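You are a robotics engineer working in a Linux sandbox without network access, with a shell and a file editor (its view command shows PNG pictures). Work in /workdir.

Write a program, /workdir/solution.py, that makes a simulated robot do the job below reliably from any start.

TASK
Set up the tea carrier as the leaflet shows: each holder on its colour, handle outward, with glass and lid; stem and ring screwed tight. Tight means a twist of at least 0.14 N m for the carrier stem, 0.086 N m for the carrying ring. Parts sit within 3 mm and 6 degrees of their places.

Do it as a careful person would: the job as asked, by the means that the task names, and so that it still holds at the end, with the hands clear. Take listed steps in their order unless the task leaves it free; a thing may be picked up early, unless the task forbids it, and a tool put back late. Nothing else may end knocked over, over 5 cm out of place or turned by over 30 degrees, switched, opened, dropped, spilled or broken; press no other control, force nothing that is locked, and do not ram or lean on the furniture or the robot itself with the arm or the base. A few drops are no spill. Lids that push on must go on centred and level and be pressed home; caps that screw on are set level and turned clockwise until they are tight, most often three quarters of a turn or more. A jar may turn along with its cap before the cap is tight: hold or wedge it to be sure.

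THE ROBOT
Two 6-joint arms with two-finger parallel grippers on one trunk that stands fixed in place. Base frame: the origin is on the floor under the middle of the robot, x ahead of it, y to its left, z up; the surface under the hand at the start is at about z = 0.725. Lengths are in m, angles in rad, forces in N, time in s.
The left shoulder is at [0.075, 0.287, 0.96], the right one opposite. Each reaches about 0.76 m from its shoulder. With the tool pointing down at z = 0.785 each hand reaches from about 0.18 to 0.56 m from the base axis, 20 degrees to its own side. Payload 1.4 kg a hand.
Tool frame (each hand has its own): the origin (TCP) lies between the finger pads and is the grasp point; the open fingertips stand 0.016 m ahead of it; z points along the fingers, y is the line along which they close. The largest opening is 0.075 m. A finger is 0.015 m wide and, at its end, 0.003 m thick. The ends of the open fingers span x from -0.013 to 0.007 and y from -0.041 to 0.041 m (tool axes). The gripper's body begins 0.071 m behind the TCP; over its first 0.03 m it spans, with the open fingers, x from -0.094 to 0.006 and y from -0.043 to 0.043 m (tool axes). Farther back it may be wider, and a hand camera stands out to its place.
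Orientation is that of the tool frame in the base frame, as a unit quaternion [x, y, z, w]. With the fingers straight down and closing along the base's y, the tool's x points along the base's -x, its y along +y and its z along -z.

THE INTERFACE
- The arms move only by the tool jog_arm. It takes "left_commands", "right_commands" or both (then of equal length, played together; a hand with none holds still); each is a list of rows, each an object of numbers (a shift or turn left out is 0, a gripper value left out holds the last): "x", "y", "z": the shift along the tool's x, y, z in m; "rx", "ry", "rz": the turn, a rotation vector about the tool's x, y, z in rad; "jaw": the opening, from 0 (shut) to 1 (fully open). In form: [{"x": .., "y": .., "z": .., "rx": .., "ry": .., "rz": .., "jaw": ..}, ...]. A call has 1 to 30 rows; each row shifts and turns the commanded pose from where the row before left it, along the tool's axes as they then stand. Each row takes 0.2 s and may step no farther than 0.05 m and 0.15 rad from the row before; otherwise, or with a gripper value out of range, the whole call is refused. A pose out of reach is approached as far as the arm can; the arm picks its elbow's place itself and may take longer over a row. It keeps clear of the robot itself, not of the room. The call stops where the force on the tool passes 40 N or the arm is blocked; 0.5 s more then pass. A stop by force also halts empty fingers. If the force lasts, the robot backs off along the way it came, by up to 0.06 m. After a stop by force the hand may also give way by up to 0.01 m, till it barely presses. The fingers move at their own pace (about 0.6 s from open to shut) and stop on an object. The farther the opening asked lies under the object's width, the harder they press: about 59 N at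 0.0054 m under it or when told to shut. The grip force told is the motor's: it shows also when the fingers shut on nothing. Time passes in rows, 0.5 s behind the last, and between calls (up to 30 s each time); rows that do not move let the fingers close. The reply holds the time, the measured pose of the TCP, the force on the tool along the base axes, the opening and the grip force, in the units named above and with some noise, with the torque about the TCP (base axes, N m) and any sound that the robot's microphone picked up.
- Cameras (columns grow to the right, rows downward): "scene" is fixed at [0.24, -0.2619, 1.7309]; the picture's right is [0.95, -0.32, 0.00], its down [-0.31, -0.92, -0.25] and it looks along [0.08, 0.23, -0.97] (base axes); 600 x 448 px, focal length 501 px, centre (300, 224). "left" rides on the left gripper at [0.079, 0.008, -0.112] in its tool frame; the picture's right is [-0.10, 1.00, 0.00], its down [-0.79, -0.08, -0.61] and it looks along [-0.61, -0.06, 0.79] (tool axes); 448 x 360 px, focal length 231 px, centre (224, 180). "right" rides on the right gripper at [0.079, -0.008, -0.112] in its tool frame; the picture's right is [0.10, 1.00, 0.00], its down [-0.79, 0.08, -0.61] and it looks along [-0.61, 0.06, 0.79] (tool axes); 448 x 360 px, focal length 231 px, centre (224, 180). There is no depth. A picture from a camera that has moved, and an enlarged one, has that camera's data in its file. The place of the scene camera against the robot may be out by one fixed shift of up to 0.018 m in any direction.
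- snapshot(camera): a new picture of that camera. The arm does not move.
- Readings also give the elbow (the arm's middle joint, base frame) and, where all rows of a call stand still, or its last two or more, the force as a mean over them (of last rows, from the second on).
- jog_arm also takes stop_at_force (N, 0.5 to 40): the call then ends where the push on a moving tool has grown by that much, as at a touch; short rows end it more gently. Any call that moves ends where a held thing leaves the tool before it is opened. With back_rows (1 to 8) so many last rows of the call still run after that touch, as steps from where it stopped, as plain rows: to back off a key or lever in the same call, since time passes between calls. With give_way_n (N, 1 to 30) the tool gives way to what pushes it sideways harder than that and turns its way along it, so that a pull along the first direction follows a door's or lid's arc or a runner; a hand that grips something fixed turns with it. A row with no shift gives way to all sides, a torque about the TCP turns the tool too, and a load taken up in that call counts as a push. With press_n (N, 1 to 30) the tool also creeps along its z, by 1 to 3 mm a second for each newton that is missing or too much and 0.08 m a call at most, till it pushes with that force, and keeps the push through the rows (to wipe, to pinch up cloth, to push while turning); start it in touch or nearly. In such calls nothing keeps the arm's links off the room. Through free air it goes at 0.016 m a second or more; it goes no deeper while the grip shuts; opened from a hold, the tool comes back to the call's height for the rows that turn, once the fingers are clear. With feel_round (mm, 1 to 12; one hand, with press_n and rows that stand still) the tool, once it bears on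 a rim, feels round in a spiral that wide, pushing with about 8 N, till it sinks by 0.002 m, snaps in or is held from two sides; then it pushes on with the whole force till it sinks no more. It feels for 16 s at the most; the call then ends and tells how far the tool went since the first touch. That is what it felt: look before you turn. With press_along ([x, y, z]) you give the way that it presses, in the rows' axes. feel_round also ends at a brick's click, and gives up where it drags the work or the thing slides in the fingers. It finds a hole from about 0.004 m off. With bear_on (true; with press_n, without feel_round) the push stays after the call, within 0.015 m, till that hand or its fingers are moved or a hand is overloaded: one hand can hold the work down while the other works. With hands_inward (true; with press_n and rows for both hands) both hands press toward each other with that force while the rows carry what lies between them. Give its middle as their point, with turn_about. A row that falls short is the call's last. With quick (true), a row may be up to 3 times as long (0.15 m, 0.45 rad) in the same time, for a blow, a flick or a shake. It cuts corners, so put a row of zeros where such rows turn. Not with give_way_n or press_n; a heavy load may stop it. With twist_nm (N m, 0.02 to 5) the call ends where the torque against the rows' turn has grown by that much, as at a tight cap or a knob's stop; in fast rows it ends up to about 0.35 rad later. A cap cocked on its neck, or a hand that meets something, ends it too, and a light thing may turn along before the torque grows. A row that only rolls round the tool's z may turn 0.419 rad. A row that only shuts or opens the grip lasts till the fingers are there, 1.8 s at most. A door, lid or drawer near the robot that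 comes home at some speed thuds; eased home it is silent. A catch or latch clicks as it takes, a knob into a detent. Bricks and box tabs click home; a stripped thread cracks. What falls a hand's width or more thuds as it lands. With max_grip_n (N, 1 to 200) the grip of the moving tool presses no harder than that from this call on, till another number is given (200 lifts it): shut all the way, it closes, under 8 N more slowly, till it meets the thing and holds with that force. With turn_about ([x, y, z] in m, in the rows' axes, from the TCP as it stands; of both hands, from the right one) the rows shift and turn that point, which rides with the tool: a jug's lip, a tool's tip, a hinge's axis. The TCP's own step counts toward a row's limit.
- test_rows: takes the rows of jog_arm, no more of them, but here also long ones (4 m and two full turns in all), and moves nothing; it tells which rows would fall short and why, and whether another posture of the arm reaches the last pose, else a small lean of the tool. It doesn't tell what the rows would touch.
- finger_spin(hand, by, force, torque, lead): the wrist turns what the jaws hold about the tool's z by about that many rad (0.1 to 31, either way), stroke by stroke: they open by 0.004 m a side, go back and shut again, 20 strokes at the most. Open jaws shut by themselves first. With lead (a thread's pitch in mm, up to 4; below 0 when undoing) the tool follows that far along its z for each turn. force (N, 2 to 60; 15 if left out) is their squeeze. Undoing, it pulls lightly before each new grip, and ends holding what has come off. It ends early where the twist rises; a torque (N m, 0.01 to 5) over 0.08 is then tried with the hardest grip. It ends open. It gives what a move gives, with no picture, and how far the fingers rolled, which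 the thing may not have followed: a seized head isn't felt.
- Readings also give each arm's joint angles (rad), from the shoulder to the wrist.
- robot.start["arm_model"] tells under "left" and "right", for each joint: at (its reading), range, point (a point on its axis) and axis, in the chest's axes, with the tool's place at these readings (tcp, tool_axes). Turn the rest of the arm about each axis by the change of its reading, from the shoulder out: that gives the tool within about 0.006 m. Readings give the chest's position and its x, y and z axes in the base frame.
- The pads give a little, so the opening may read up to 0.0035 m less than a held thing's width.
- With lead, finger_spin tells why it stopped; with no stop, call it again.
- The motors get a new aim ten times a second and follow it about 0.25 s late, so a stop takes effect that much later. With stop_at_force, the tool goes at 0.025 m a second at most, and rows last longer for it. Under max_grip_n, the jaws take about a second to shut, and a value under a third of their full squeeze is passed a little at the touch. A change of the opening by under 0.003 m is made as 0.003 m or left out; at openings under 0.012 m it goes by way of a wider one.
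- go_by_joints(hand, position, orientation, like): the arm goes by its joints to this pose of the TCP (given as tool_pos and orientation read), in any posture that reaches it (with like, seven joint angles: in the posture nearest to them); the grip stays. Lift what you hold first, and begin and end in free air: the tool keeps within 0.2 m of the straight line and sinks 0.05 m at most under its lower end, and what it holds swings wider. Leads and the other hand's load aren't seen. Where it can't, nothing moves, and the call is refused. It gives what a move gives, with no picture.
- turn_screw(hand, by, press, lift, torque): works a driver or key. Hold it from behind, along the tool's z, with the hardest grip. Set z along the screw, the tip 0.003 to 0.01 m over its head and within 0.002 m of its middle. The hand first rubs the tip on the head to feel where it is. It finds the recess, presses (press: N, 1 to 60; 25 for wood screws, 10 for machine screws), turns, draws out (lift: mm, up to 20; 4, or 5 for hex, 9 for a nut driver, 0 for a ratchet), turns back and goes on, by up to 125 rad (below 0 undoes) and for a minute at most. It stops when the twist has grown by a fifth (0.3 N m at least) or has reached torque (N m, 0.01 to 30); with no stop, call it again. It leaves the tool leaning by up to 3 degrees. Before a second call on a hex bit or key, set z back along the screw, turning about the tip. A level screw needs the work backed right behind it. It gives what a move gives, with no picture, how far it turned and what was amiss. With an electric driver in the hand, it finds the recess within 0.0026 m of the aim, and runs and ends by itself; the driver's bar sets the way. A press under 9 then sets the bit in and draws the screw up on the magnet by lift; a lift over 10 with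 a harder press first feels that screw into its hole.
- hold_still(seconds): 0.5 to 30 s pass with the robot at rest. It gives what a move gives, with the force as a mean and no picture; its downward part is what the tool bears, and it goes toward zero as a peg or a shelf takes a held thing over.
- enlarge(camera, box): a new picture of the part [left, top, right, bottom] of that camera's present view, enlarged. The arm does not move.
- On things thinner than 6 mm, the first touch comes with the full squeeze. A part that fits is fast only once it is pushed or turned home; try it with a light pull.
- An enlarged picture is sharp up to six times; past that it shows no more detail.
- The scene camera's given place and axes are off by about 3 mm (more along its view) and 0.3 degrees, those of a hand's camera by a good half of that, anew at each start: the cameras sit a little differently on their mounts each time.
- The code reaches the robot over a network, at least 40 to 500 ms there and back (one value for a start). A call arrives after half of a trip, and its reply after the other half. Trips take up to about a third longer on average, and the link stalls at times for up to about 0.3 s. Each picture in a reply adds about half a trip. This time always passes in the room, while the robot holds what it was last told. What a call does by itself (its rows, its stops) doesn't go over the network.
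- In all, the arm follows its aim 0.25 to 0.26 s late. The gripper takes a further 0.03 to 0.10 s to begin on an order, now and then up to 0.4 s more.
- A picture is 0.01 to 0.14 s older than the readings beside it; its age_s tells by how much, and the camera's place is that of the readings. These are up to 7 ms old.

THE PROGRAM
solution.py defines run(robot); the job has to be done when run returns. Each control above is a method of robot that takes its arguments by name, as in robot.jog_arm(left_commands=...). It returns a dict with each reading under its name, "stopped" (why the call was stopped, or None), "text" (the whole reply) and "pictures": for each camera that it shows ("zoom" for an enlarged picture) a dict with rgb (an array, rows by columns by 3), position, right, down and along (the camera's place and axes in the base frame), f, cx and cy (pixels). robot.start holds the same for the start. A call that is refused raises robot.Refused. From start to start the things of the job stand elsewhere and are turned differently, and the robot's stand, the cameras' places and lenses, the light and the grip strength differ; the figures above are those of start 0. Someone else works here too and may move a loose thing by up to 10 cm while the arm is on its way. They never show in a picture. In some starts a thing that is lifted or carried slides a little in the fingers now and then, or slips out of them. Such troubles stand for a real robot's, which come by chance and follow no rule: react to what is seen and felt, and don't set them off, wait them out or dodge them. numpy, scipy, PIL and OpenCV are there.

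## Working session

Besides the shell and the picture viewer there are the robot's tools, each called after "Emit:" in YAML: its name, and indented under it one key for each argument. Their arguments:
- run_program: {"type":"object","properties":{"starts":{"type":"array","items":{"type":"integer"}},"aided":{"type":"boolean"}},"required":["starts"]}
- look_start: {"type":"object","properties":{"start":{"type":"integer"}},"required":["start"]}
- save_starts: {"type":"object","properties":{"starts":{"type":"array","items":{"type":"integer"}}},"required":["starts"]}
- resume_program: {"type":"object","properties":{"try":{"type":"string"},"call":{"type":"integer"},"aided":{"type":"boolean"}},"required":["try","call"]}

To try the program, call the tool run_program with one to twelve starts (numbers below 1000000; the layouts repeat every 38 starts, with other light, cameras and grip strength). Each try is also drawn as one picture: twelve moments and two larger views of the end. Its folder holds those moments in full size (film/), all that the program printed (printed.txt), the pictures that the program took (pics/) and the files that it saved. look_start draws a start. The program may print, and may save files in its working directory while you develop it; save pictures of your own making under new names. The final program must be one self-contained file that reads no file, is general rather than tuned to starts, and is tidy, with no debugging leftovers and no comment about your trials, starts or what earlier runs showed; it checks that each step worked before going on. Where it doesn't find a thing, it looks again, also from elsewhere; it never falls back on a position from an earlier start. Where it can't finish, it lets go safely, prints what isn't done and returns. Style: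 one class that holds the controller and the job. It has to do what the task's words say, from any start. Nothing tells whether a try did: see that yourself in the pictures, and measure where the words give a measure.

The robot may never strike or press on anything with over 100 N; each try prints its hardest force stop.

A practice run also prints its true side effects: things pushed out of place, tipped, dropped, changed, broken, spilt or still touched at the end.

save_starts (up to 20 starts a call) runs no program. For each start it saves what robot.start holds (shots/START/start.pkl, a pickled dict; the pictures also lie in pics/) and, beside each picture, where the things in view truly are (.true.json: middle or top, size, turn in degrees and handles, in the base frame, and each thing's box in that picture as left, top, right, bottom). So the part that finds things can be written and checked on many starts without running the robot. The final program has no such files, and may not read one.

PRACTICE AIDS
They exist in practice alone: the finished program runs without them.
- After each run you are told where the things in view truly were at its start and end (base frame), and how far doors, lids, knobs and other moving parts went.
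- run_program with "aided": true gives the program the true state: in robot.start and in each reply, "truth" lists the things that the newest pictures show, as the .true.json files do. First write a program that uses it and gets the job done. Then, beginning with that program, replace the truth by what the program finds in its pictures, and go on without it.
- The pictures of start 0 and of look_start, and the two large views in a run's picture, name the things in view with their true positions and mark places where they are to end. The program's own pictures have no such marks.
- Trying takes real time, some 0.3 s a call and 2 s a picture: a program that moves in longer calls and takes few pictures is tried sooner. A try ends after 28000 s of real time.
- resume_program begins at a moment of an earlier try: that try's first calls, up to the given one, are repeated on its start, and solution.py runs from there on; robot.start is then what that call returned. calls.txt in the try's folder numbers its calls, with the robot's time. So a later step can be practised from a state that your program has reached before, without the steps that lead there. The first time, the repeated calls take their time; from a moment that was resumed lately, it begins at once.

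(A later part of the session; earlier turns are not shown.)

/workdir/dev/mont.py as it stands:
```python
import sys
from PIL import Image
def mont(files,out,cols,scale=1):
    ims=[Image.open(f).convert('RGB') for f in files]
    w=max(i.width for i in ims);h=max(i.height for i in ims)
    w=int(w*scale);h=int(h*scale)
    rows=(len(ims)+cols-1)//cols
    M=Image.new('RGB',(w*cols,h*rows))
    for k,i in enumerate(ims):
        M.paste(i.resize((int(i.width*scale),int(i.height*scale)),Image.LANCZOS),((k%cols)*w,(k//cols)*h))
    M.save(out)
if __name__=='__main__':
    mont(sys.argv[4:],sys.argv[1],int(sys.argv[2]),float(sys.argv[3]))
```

View /workdir/dev/m.png

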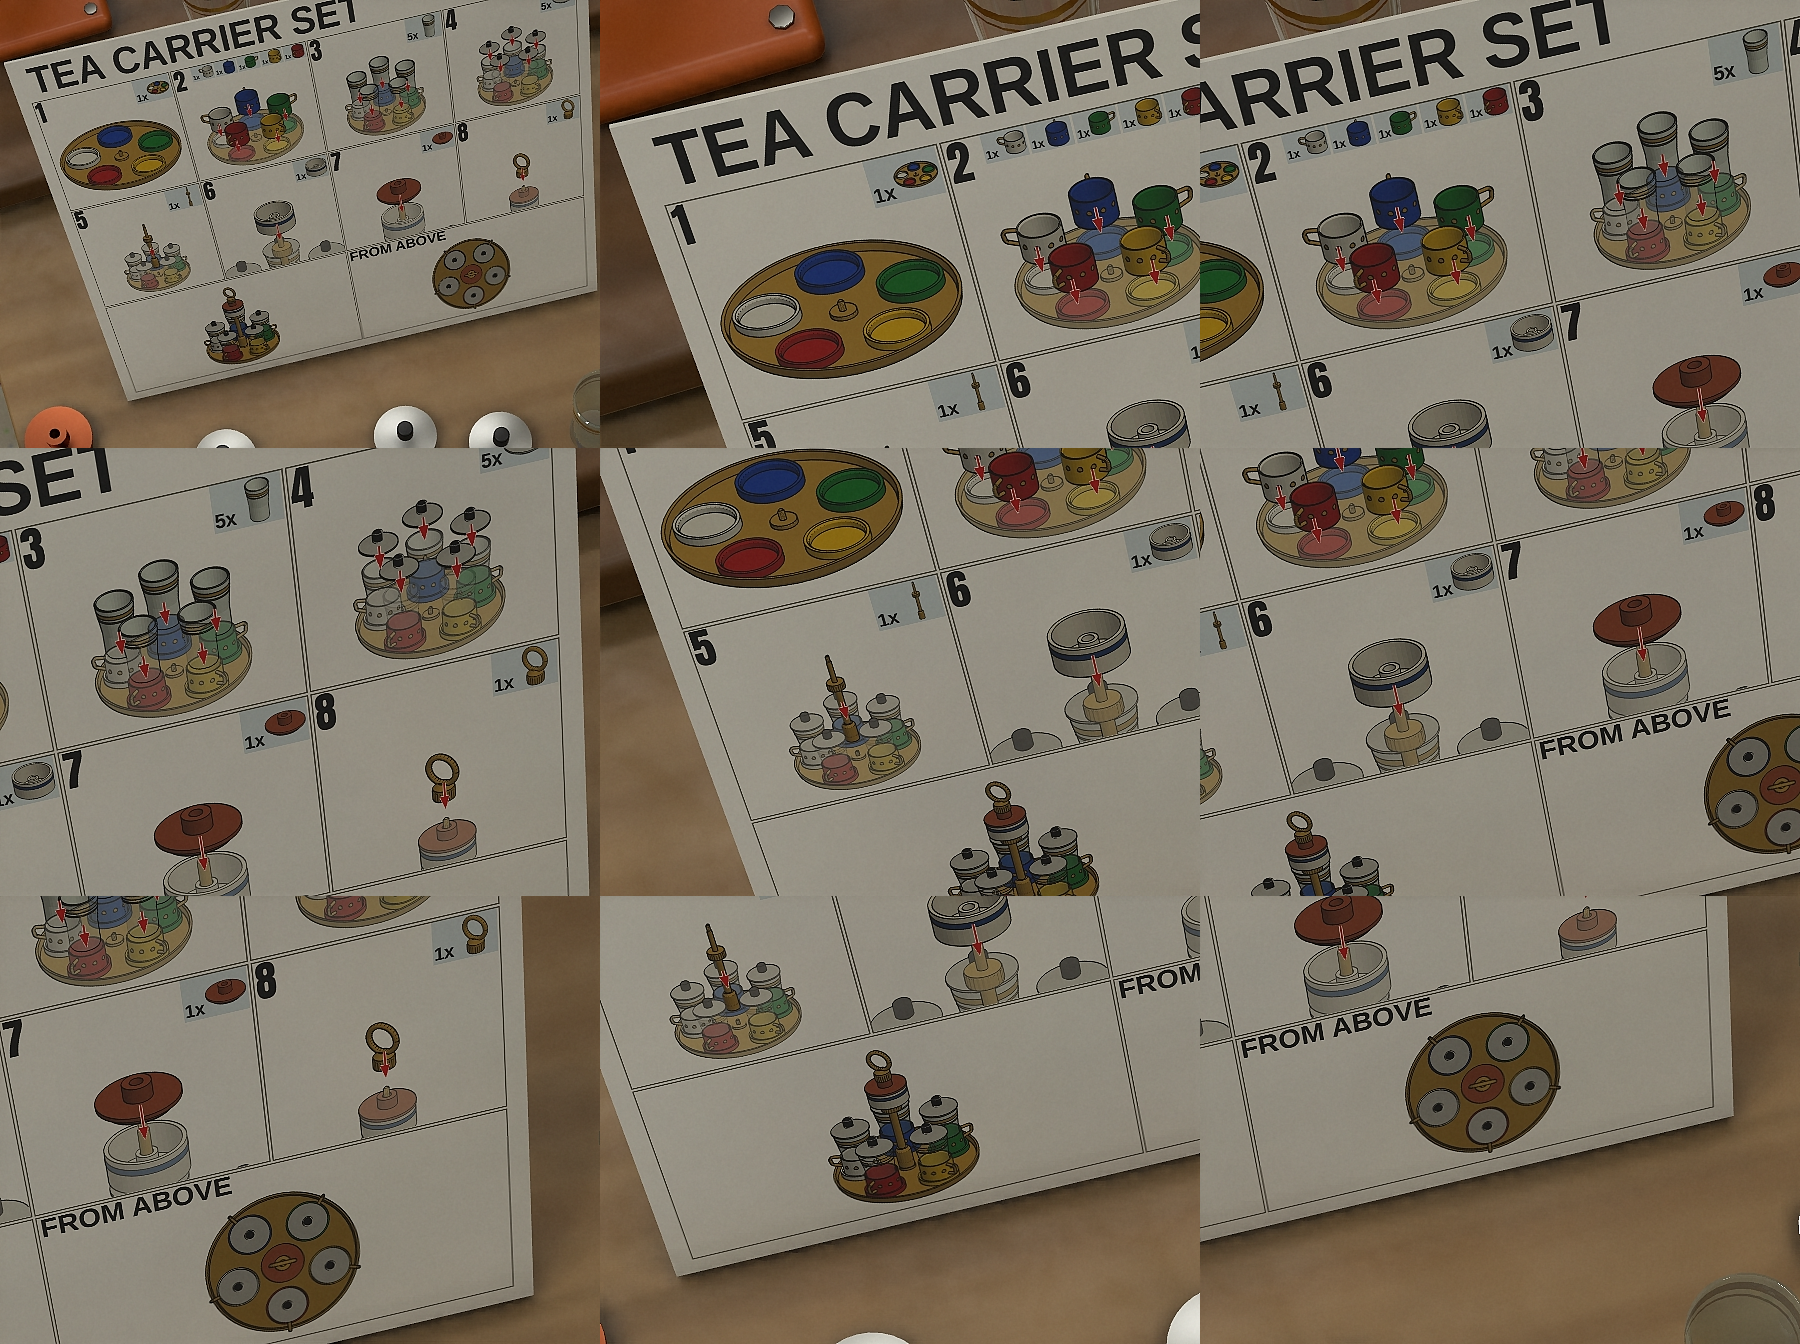

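View /workdir/dev/m2.png

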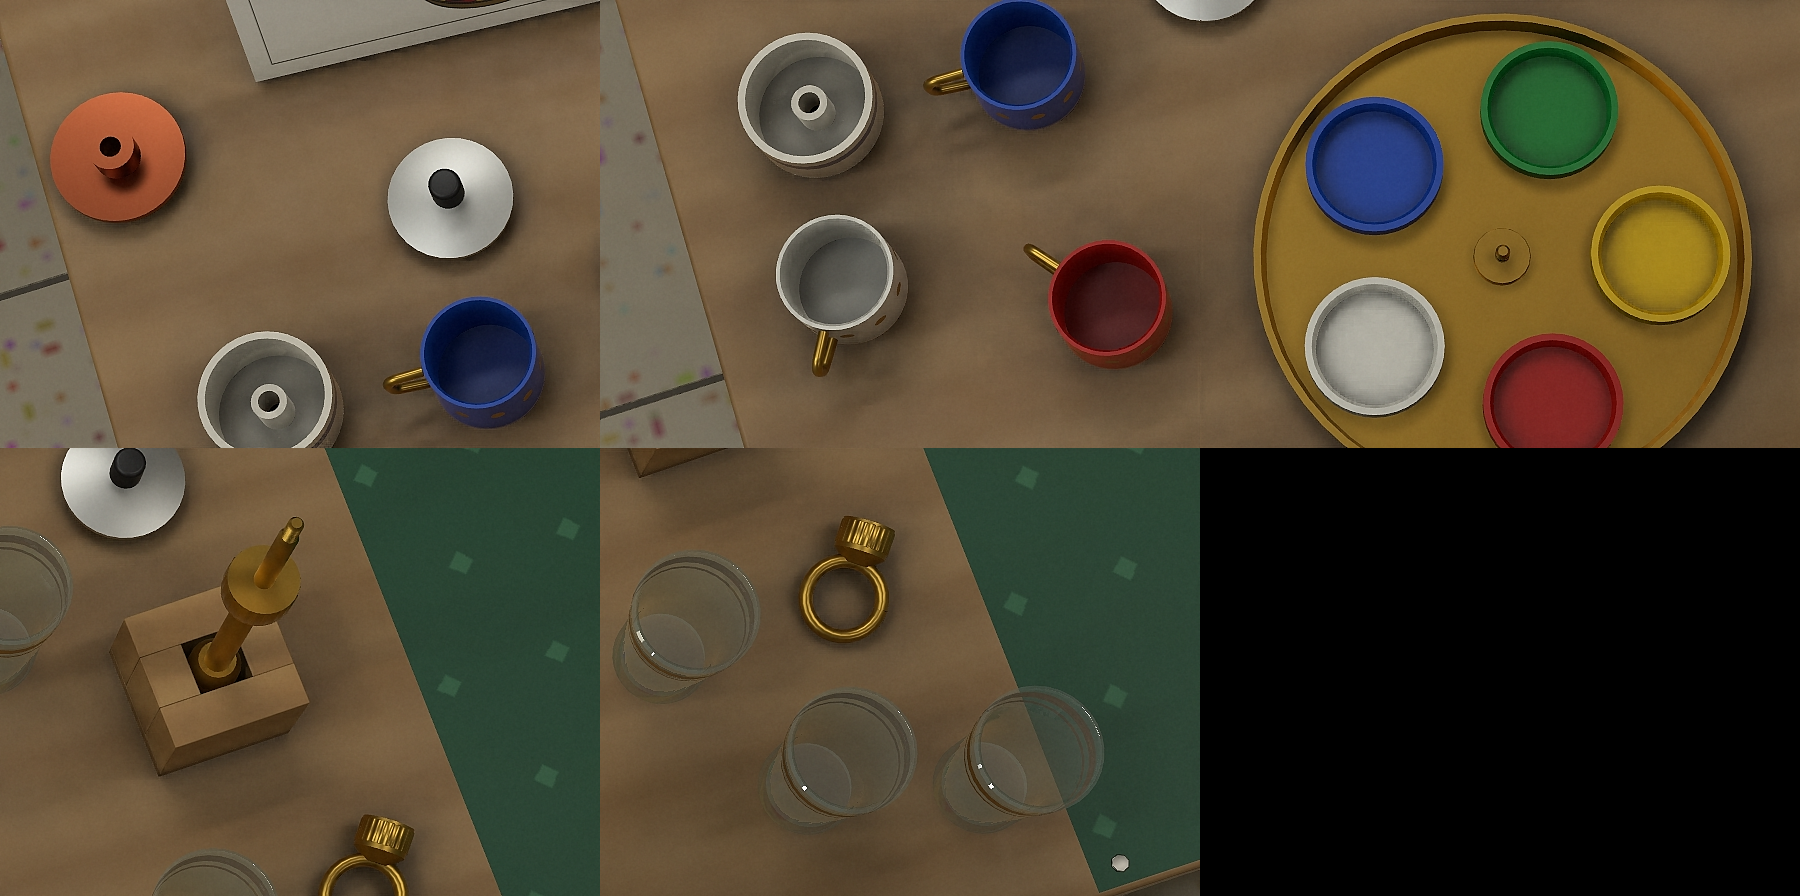

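View /workdir/runs/003_start2/film.png

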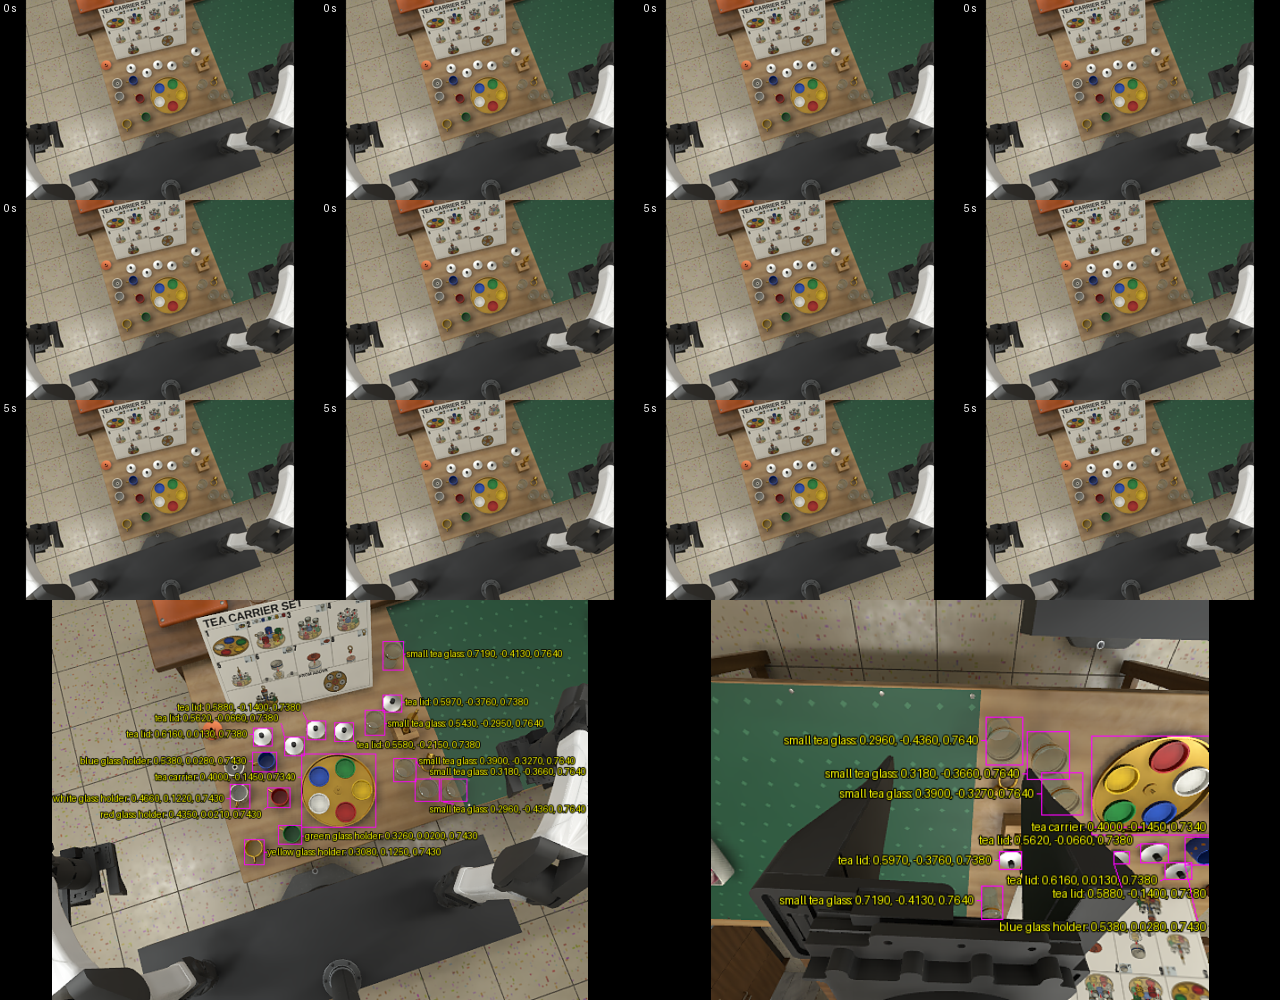

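```bash
cd /workdir; python3 - <<'E'
import json,pickle,numpy as np,collections
names=collections.Counter()
for s in range(20):
    st=pickle.load(open(f'shots/{s}/start.pkl','rb'))
    T={}
    for c in ['scene','left','right']:
        for t in json.load(open(f'shots/{s}/pics/000_{c}.true.json'))['things']:
            T[(t['name'],tuple(t['centre']))]=t
    for k in T: names[k[0]]+=1
    car=[t for t in T.values() if t['name']=='tea carrier'][0]
    p=st['pictures']['scene']
    print(s,'car',car['centre'],car['yaw'],'cam',p['position'],np.round(p['along'],2),p['f'],'fL',st['pictures']['left']['f'],'L',st['left_tool_pos'],'R',st['right_tool_pos'], len(T))
print(names)
E
python3 dev/mont.py dev/m.png 4 0.8 shots/{8,9,10,11,12,13,14,15,16,17,18,19}/pics/000_scene.png
```

```text
0 car [0.353, -0.038, 0.734] -88.0 cam [ 0.24   -0.2619  1.7309] [ 0.08  0.23 -0.97] 501.2 fL 231.3 L [0.2537, 0.1029, 1.009] R [0.3123, -0.1191, 0.9956] 16
1 car [0.465, -0.007, 0.734] -89.0 cam [ 0.2484 -0.2177  1.7944] [ 0.15  0.23 -0.96] 550.3 fL 231.3 L [0.3708, 0.2229, 0.9378] R [0.3481, -0.4995, 0.9371] 16
2 car [0.4, -0.145, 0.734] -90.0 cam [ 0.2029 -0.0196  1.8548] [ 0.17 -0.05 -0.98] 458.4 fL 231.3 L [0.2889, 0.4193, 0.983] R [0.2258, -0.4997, 1.0195] 16
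3 car [0.434, -0.037, 0.734] -92.0 cam [ 0.0976 -0.3808  2.0839] [ 0.23  0.26 -0.94] 615.4 fL 231.3 L [0.2949, 0.154, 0.9993] R [0.3454, -0.1916, 0.968] 16
4 car [0.401, -0.102, 0.734] -93.0 cam [0.1438 0.1581 1.8165] [ 0.27 -0.14 -0.95] 446.9 fL 231.3 L [0.2815, 0.4357, 0.991] R [0.3204, -0.2314, 0.9724] 16
5 car [0.4, -0.095, 0.734] -90.0 cam [ 0.2028 -0.2788  1.8036] [ 0.17  0.22 -0.96] 532.0 fL 231.3 L [0.2784, 0.4384, 0.9816] R [0.3275, -0.2213, 0.9653] 16
6 car [0.385, -0.045, 0.734] -88.0 cam [ 0.2297 -0.172   1.7634] [ 0.14  0.17 -0.97] 534.9 fL 231.3 L [0.2599, 0.0824, 0.9932] R [0.2957, -0.1557, 0.9695] 16
7 car [0.316, -0.083, 0.734] -91.0 cam [-0.0348 -0.439   2.0783] [ 0.33  0.24 -0.91] 615.4 fL 231.3 L [0.3275, 0.0619, 0.9392] R [0.3436, -0.1942, 0.9651] 16
8 car [0.35, -0.095, 0.734] -90.0 cam [ 0.1616 -0.7998  1.4114] [ 0.24  0.73 -0.64] 528.9 fL 231.3 L [0.3236, 0.0809, 0.9388] R [0.3437, -0.1962, 0.9732] 16
9 car [0.438, 0.044, 0.734] -89.0 cam [ 0.2315 -0.9251  1.0836] [ 0.3   0.93 -0.23] 615.4 fL 231.3 L [0.3959, 0.2678, 0.9368] R [0.2814, -0.4377, 1.0086] 16
10 car [0.412, -0.039, 0.734] -92.0 cam [-0.0774  0.0601  2.0998] [ 0.33 -0.06 -0.94] 615.4 fL 231.3 L [0.2639, 0.4585, 1.0137] R [0.2601, -0.4673, 0.9803] 16
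11 car [0.436, 0.001, 0.734] -92.0 cam [0.1233 0.2523 2.1141] [ 0.22 -0.21 -0.95] 615.4 fL 231.3 L [0.2953, 0.1551, 0.9816] R [0.3517, -0.4937, 0.9375] 16
12 car [0.289, 0.017, 0.734] -90.0 cam [-0.1192 -0.9903  1.514 ] [ 0.36  0.77 -0.52] 615.4 fL 231.3 L [0.3512, 0.178, 0.937] R [0.3274, -0.0644, 0.9378] 16
13 car [0.382, -0.046, 0.734] -87.0 cam [ 0.1131 -0.3982  2.0706] [ 0.21  0.27 -0.94] 615.4 fL 231.3 L [0.2939, 0.1613, 1.0166] R [0.2998, -0.147, 0.991] 16
14 car [0.374, -0.109, 0.734] -94.0 cam [ 0.0638 -0.833   1.9242] [ 0.24  0.51 -0.83] 615.4 fL 231.3 L [0.3199, 0.0955, 0.9383] R [0.2968, -0.5586, 0.9382] 16
15 car [0.372, -0.093, 0.734] -89.0 cam [-0.0154 -0.3573  2.0943] [ 0.29  0.18 -0.94] 615.4 fL 231.3 L [0.3099, 0.1278, 0.9714] R [0.3551, -0.1704, 0.9373] 16
16 car [0.35, -0.045, 0.734] -90.0 cam [ 0.1638 -0.2756  1.7183] [ 0.15  0.25 -0.96] 508.1 fL 231.3 L [0.3057, 0.1343, 0.9976] R [0.3115, -0.1176, 0.9901] 16
17 car [0.419, -0.05, 0.734] -90.0 cam [ 0.2333 -0.1768  1.7994] [ 0.12  0.16 -0.98] 531.8 fL 231.3 L [0.3679, 0.1406, 0.9377] R [0.3171, -0.1021, 0.9377] 16
18 car [0.393, -0.142, 0.734] -92.0 cam [ 0.2171 -0.1429  1.8652] [ 0.16  0.1  -0.98] 531.8 fL 231.3 L [0.2904, 0.415, 0.9652] R [0.3121, -0.2416, 0.979] 16
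19 car [0.469, -0.002, 0.734] -96.0 cam [0.2811 0.0061 1.8205] [ 0.09 -0.1  -0.99] 342.0 fL 231.3 L [0.3786, 0.2492, 0.9368] R [0.3473, -0.4972, 0.9384] 16
Counter({'small tea glass': 100, 'tea lid': 100, 'tea carrier': 20, 'red glass holder': 20, 'yellow glass holder': 20, 'blue glass holder': 20, 'white glass holder': 20, 'green glass holder': 19, 'carrier sugar bowl': 1})
```

View /workdir/dev/m.png

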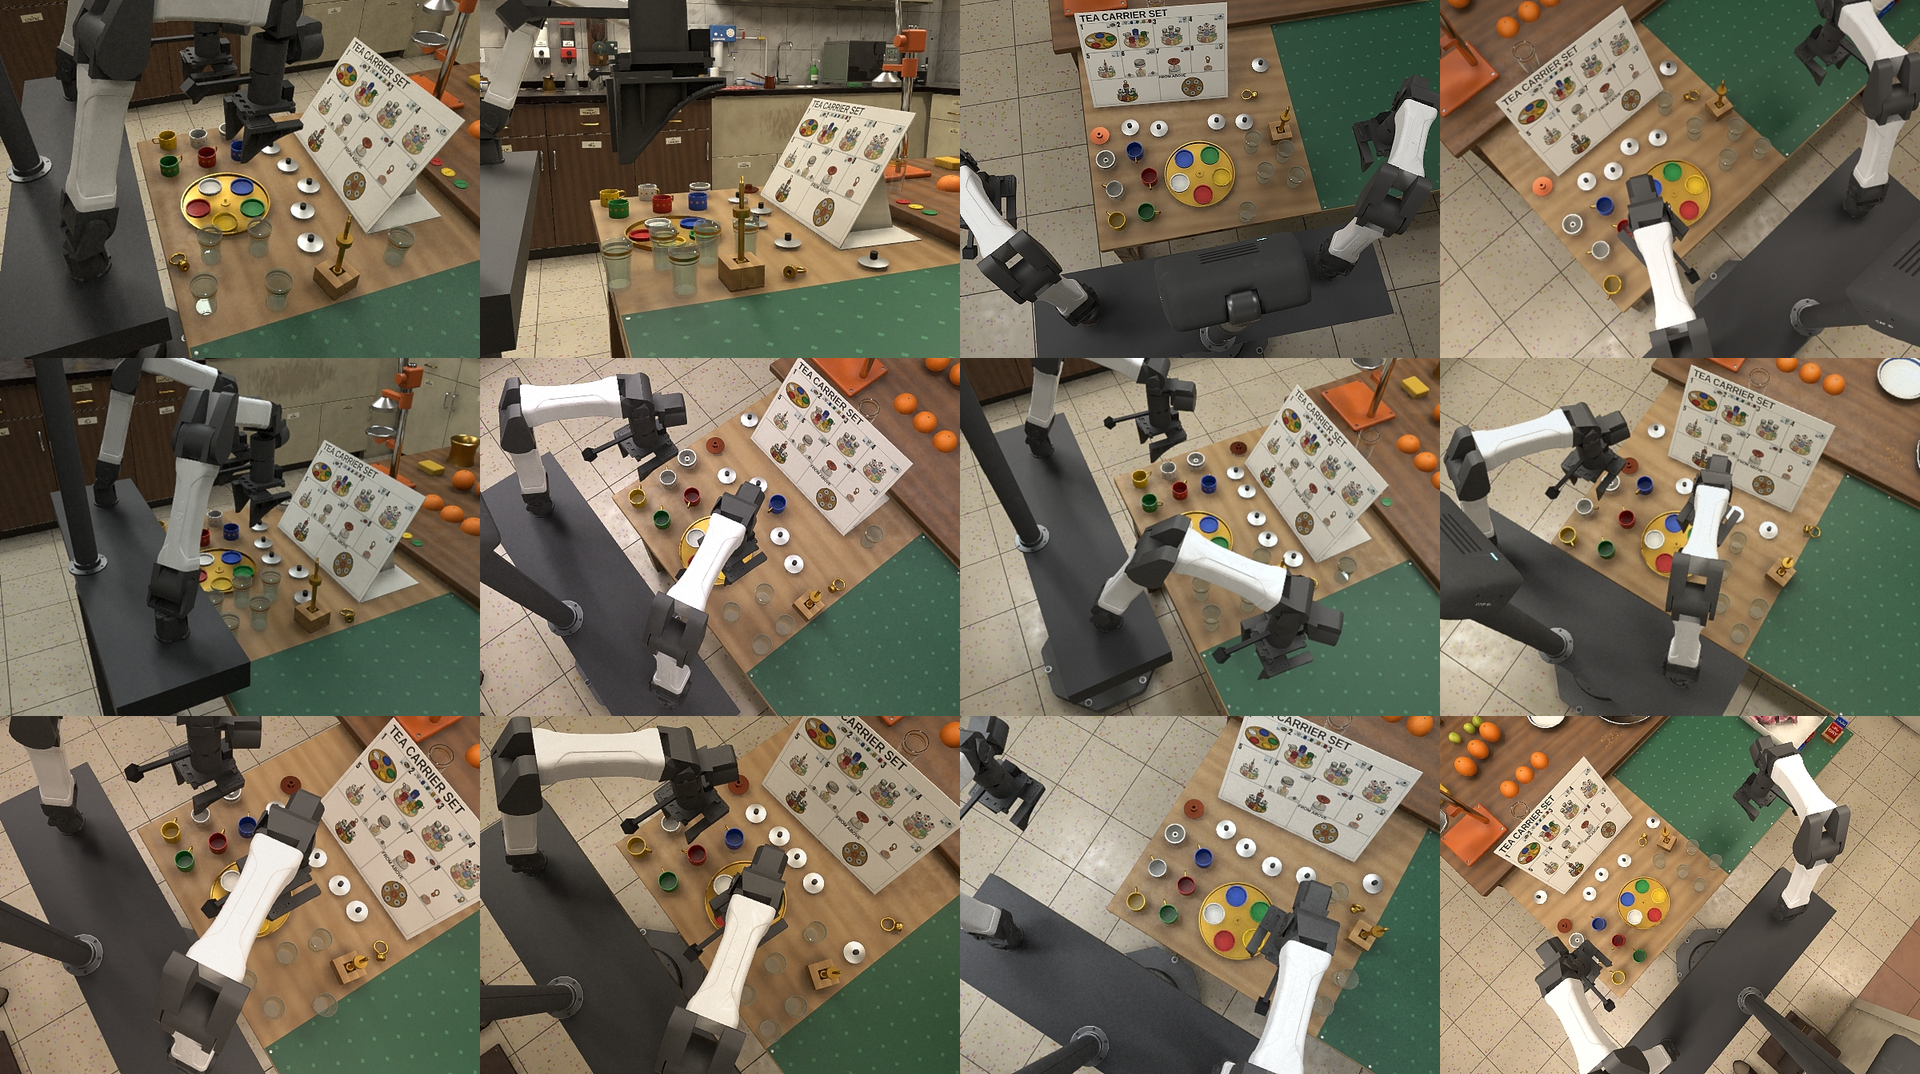

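```bash
cd /workdir; python3 -c "import matplotlib; print(matplotlib.__version__)"; pip list 2>/dev/null | head -40; which gcc g++ cc; python3 - <<'E'
import json,pickle,numpy as np,collections,cv2
img=np.full((900,1100,3),255,np.uint8)
col={'tea carrier':(0,160,200),'red glass holder':(0,0,255),'green glass holder':(0,160,0),'blue glass holder':(255,0,0),'yellow glass holder':(0,220,220),'white glass holder':(150,150,150),'small tea glass':(255,0,255),'tea lid':(0,0,0),'carrier sugar bowl':(100,0,100)}
def P(x,y): return (int(550-y*1000),int(880-x*1000))
for x in np.arange(0,0.9,0.1): cv2.line(img,P(x,-.55),P(x,.55),(220,220,220)); cv2.putText(img,'%.1f'%x,P(x,.55),0,.4,(0,0,0))
for y in np.arange(-.5,.55,0.1): cv2.line(img,P(0,y),P(.9,y),(220,220,220)); cv2.putText(img,'%.1f'%y,P(0,y),0,.4,(0,0,0))
for s in range(20):
    T={}
    for c in ['scene','left','right']:
        for t in json.load(open(f'shots/{s}/pics/000_{c}.true.json'))['things']:
            T[(t['name'],tuple(t['centre']))]=t
    ts=list(T.values())
    for t in ts:
        cv2.circle(img,P(*t['centre'][:2]),5,col[t['name']],-1)
        cv2.putText(img,str(s),P(t['centre'][0],t['centre'][1]-.005),0,.3,col[t['name']])
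        if 'bowl' in t['name']: print(t)
    ps=np.array([t['centre'][:2] for t in ts if t['name']!='tea carrier'])
    D=np.linalg.norm(ps[:,None]-ps[None],axis=2)+np.eye(len(ps))
    car=np.array([t['centre'][:2] for t in ts if t['name']=='tea carrier'])
    print(s,np.sort(D.min(1))[:6].round(3), np.linalg.norm(ps-car,axis=1).min().round(3))
for y in (.3,-.3): cv2.circle(img,P(.06,y),8,(0,0,0),2); cv2.circle(img,P(.06,y),500,(200,200,0),1); cv2.circle(img,P(.06,y),600,(200,100,0),1)
cv2.imwrite('dev/m.png',img)
E
```

```text
0 [0.071 0.071 0.076 0.076 0.08  0.08 ] 0.159
1 [0.077 0.077 0.082 0.082 0.088 0.091] 0.165
2 [0.073 0.073 0.078 0.078 0.079 0.079] 0.17
3 [0.077 0.077 0.086 0.096 0.096 0.099] 0.162
4 [0.08  0.08  0.082 0.082 0.093 0.093] 0.162
5 [0.089 0.089 0.089 0.089 0.091 0.091] 0.168
6 [0.075 0.075 0.08  0.08  0.088 0.09 ] 0.163
7 [0.084 0.084 0.085 0.085 0.088 0.09 ] 0.161
8 [0.085 0.085 0.087 0.088 0.091 0.091] 0.16
9 [0.075 0.075 0.08  0.088 0.088 0.097] 0.173
10 [0.085 0.085 0.086 0.086 0.088 0.088] 0.148
11 [0.083 0.083 0.088 0.088 0.089 0.089] 0.176
{'name': 'carrier sugar bowl', 'centre': [0.638, 0.268, 0.74], 'size': [0.056, 0.056, 0.03], 'yaw': -135.0, 'tilt': 0, 'foot_top_z': [0.725, 0.755], 'box': [361, 234, 378, 250]}
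12 [0.075 0.075 0.083 0.083 0.088 0.089] 0.152
13 [0.08  0.08  0.088 0.088 0.089 0.093] 0.168
14 [0.08  0.08  0.082 0.082 0.09  0.09 ] 0.177
15 [0.081 0.081 0.086 0.086 0.093 0.093] 0.158
16 [0.079 0.079 0.083 0.083 0.086 0.086] 0.169
17 [0.074 0.074 0.079 0.08  0.08  0.089] 0.171
18 [0.076 0.076 0.087 0.087 0.088 0.088] 0.171
19 [0.083 0.083 0.09  0.09  0.092 0.092] 0.171Traceback (most recent call last):
  File "<string>", line 1, in <module>
    import matplotlib; print(matplotlib.__version__)
    ^^^^^^^^^^^^^^^^^
ModuleNotFoundError: No module named 'matplotlib'
which: no gcc in (/usr/local/sbin:/usr/local/bin:/usr/sbin:/usr/bin:/sbin:/bin)
which: no g++ in (/usr/local/sbin:/usr/local/bin:/usr/sbin:/usr/bin:/sbin:/bin)
which: no cc in (/usr/local/sbin:/usr/local/bin:/usr/sbin:/usr/bin:/sbin:/bin)
```

View /workdir/dev/m.png

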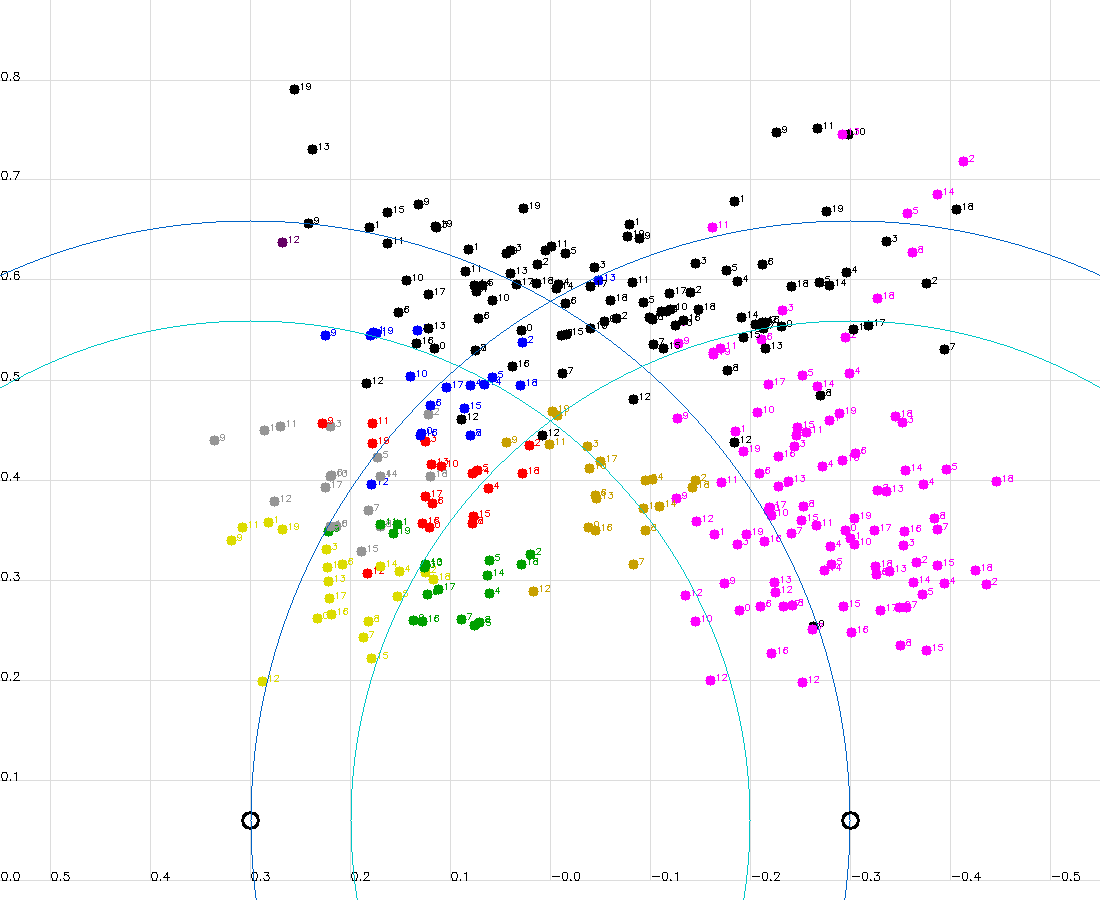

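```bash
cd /workdir
cat > dev/lib.py <<'E'
import numpy as np, pickle, time
from scipy.spatial.transform import Rotation as Rot
def rv(v): return Rot.from_rotvec(v).as_matrix()
def down(yaw,tilt=0.0):
    R0=np.diag([-1.,1,-1])
    return rv([0,0,yaw])@rv([0,-tilt,0])@R0
def pose(r,h): return np.array(r[h+'_tool_pos']),Rot.from_quat(r[h+'_orientation']).as_matrix()
def rows(p0,R0,p1,R1,step=0.04,astep=0.12,jaw=None,extra=0):
    w=Rot.from_matrix(R0.T@R1).as_rotvec()
    n=max(1,int(np.ceil(max(np.linalg.norm(p1-p0)/step,np.linalg.norm(w)/astep))))
    out=[];R=R0
    for i in range(n):
        d=R.T@(p1-p0)/n
        row=dict(zip(['x','y','z','rx','ry','rz'],map(float,list(d)+list(w/n))))
        if jaw is not None: row['jaw']=jaw
        out.append(row);R=R@rv(w/n)
    return out+[{'x':0.0}]*extra
E
cat > solution.py <<'E'
import sys,os,time,pickle
sys.path.insert(0,'/workdir/dev')
from lib import *
def run(robot):
    print(os.getcwd(), [a for a in dir(robot) if not a.startswith('_')])
    r=robot.start
    h='right'
    p,R=pose(r,h)
    def go(p1,R1,**k):
        nonlocal p,R
        t=time.time()
        r=robot.jog_arm(**{h+'_commands':rows(p,R,np.array(p1),R1,**k)})
        p,R=np.array(p1),R1
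        pm,Rm=pose(r,h)
        print('jog',round(time.time()-t,2),'t',r['t'],'err',((pm-p)*1000).round(1),np.degrees(Rot.from_matrix(Rm@R.T).as_rotvec()).round(2),r[h+'_wrist_force'],r['stopped'],list(r['pictures']))
        return r
    r=go([0.35,-0.3,0.98],down(0.3))
    print(r['text']); print(r.keys())
    r=go([0.40,-0.145,0.95],down(0.4))
    r=go([0.40,-0.145,0.95],down(0.4))
    r=go([0.40,-0.145,0.95],down(0.4))
    r=go([0.40,-0.145,0.85],down(0.4))
    r=go([0.40,-0.145,0.85],down(0.4))
    for k in range(4): r=go(p+[0.002,0,0],R)
    for k in range(6): r=go(p+[-0.002,0,0],R)
    for k in range(4): r=go(p+[0,0.002,0],R)
    for k in range(6): r=go(p+[0,-0.002,0],R)
    for k in range(4): r=go(p+[0,0,0.002],R)
    for k in range(6): r=go(p+[0,0,-0.002],R)
    t=time.time(); r=robot.snapshot(camera=h); print('snap',time.time()-t, r['text'], r.get('truth'))
    t=time.time(); r=robot.enlarge(camera=h,box=[112,0,336,180]); print('enl',time.time()-t, r['text'])
    t=time.time(); r=robot.hold_still(seconds=1); print('hold',time.time()-t, r['text'])
    for tgt,Rt in [([0.38,-0.2,0.87],down(0.9)),([0.38,-0.2,0.87],down(0.9)),([0.381,-0.2,0.87],down(0.9)),([0.40,-0.145,0.85],down(0.4,0.4))]:
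        t=time.time(); r=robot.go_by_joints(hand=h,position=tgt,orientation=list(Rot.from_matrix(Rt).as_quat())); 
        pm,Rm=pose(r,h)
        print('gbj',time.time()-t, r['t'],((pm-tgt)*1000).round(1),np.degrees(Rot.from_matrix(Rm@Rt.T).as_rotvec()).round(2))
    print(r['text'])
    t=time.time(); r=robot.test_rows(right_commands=[{'z':0.05},{'x':-0.3}]); print('test',time.time()-t, r)
    r=robot.snapshot(camera='scene')
E
```

```text
(no output)
```

Emit:
run_program:
  starts: [2]
  aided: true

```text
start 2: the program ran to its end; ended at 39 s after 45 calls; force stops 0; side effects: none; picture: runs/004_start2/film.png
truly, at the start (base frame, m): tea carrier middle [0.4, -0.145, 0.734], turned -90.0 degrees; red glass holder middle [0.435, 0.021, 0.743], turned 39.0 degrees; small tea glass middle [0.318, -0.366, 0.764], turned -179.0 degrees; tea lid middle [0.616, 0.013, 0.738], turned -172.0 degrees; yellow glass holder middle [0.308, 0.125, 0.743], turned 167.0 degrees; small tea glass middle [0.39, -0.327, 0.764], turned -6.0 degrees; tea lid middle [0.562, -0.066, 0.738], turned -87.0 degrees; green glass holder middle [0.326, 0.02, 0.743], turned 46.0 degrees; small tea glass middle [0.543, -0.295, 0.764], turned -71.0 degrees; tea lid middle [0.588, -0.14, 0.738], turned -85.0 degrees; blue glass holder middle [0.538, 0.028, 0.743], turned 89.0 degrees; small tea glass middle [0.296, -0.436, 0.764], turned -85.0 degrees; tea lid middle [0.558, -0.215, 0.738], turned 91.0 degrees; white glass holder middle [0.466, 0.122, 0.743], turned 152.0 degrees; small tea glass middle [0.719, -0.413, 0.764], turned 11.0 degrees; tea lid middle [0.597, -0.376, 0.738], turned -90.0 degrees
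truly, at the end (base frame, m): tea carrier middle [0.4, -0.145, 0.734], turned -90.0 degrees; red glass holder middle [0.435, 0.021, 0.743], turned 39.0 degrees; small tea glass middle [0.318, -0.366, 0.764], turned -179.0 degrees; tea lid middle [0.616, 0.013, 0.738], turned -172.0 degrees; yellow glass holder middle [0.308, 0.125, 0.743], turned 167.0 degrees; small tea glass middle [0.39, -0.327, 0.764], turned -6.0 degrees; tea lid middle [0.562, -0.066, 0.738], turned -87.0 degrees; green glass holder middle [0.326, 0.02, 0.743], turned 46.0 degrees; small tea glass middle [0.543, -0.295, 0.764], turned -71.0 degrees; tea lid middle [0.588, -0.14, 0.738], turned -85.0 degrees; blue glass holder middle [0.538, 0.028, 0.743], turned 89.0 degrees; small tea glass middle [0.296, -0.436, 0.764], turned -85.0 degrees; tea lid middle [0.558, -0.215, 0.738], turned 91.0 degrees; white glass holder middle [0.466, 0.122, 0.743], turned 152.0 degrees; small tea glass middle [0.719, -0.413, 0.764], turned 11.0 degrees; tea lid middle [0.597, -0.376, 0.738], turned -90.0 degrees
w 2: the arm can't take that pose from this posture; short by 0.112 m and 0.0 rad; no clear posture reaches the last pose from here)", 'truth': [{'name': 'tea carrier', 'centre': [0.4, -0.145, 0.734], 'size': [0.208, 0.208, 0.018], 'yaw': -90.0, 'tilt': 0, 'foot_top_z': [0.725, 0.743]}, {'name': 'red glass holder', 'centre': [0.435, 0.021, 0.743], 'size': [0.066, 0.049, 0.036], 'yaw': 39.0, 'tilt': 0, 'foot_top_z': [0.725, 0.761]}, {'name': 'small tea glass', 'centre': [0.318, -0.366, 0.764], 'size': [0.051, 0.051, 0.078], 'yaw': -179.0, 'tilt': 0, 'foot_top_z': [0.725, 0.803]}, {'name': 'tea lid', 'centre': [0.616, 0.013, 0.738], 'size': [0.054, 0.054, 0.027], 'yaw': -172.0, 'tilt': 0, 'foot_top_z':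 [0.725, 0.752]}, {'name': 'yellow glass holder', 'centre': [0.308, 0.125, 0.743], 'size': [0.066, 0.049, 0.036], 'yaw': 167.0, 'tilt': 0, 'foot_top_z': [0.725, 0.761]}, {'name': 'small tea glass', 'centre': [0.39, -0.327, 0.764], 'size': [0.051, 0.051, 0.078], 'yaw': -6.0, 'tilt': 0, 'foot_top_z': [0.725, 0.803]}, {'name': 'tea lid', 'centre': [0.562, -0.066, 0.738], 'size': [0.054, 0.054, 0.027], 'yaw': -87.0, 'tilt': 0, 'foot_top_z': [0.725, 0.752]}, {'name': 'green glass holder', 'centre': [0.326, 0.02, 0.743], 'size': [0.066, 0.049, 0.036], 'yaw': 46.0, 'tilt': 0, 'foot_top_z': [0.725, 0.761]}, {'name': 'small tea glass', 'centre': [0.543, -0.295, 0.764], 'size': [0.051, 0.051, 0.078], 'yaw': -71.0, 'tilt': 0, 'foot_top_z': [0.725, 0.803]}, {'name': 'tea lid', 'centre': [0.588, -0.14, 0.738], 'size': [0.054, 0.054, 0.027], 'yaw': -85.0, 'tilt': 0, 'foot_top_z': [0.725, 0.752]}, {'name': 'blue glass holder', 'centre': [0.538, 0.028, 0.743], 'size': [0.066, 0.049, 0.036], 'yaw': 89.0, 'tilt': 0, 'foot_top_z': [0.725, 0.761]}, {'name': 'small tea glass', 'centre': [0.296, -0.436, 0.764], 'size': [0.051, 0.051, 0.078], 'yaw': -85.0, 'tilt': 0, 'foot_top_z': [0.725, 0.803]}, {'name': 'tea lid', 'centre': [0.558, -0.215, 0.738], 'size': [0.054, 0.054, 0.027], 'yaw': 91.0, 'tilt': 0, 'foot_top_z': [0.725, 0.752]}, {'name': 'white glass holder', 'centre': [0.466, 0.122, 0.743], 'size': [0.066, 0.049, 0.036], 'yaw': 152.0, 'tilt': 0, 'foot_top_z': [0.725, 0.761]}, {'name': 'small tea glass', 'centre': [0.719, -0.413, 0.764], 'size': [0.051, 0.051, 0.078], 'yaw': 11.0, 'tilt': 0, 'foot_top_z': [0.725, 0.803]}, {'name': 'tea lid', 'centre': [0.597, -0.376, 0.738], 'size': [0.054, 0.054, 0.027], 'yaw': -90.0, 'tilt': 0, 'foot_top_z': [0.725, 0.752]}], 'pictures': {}}
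```

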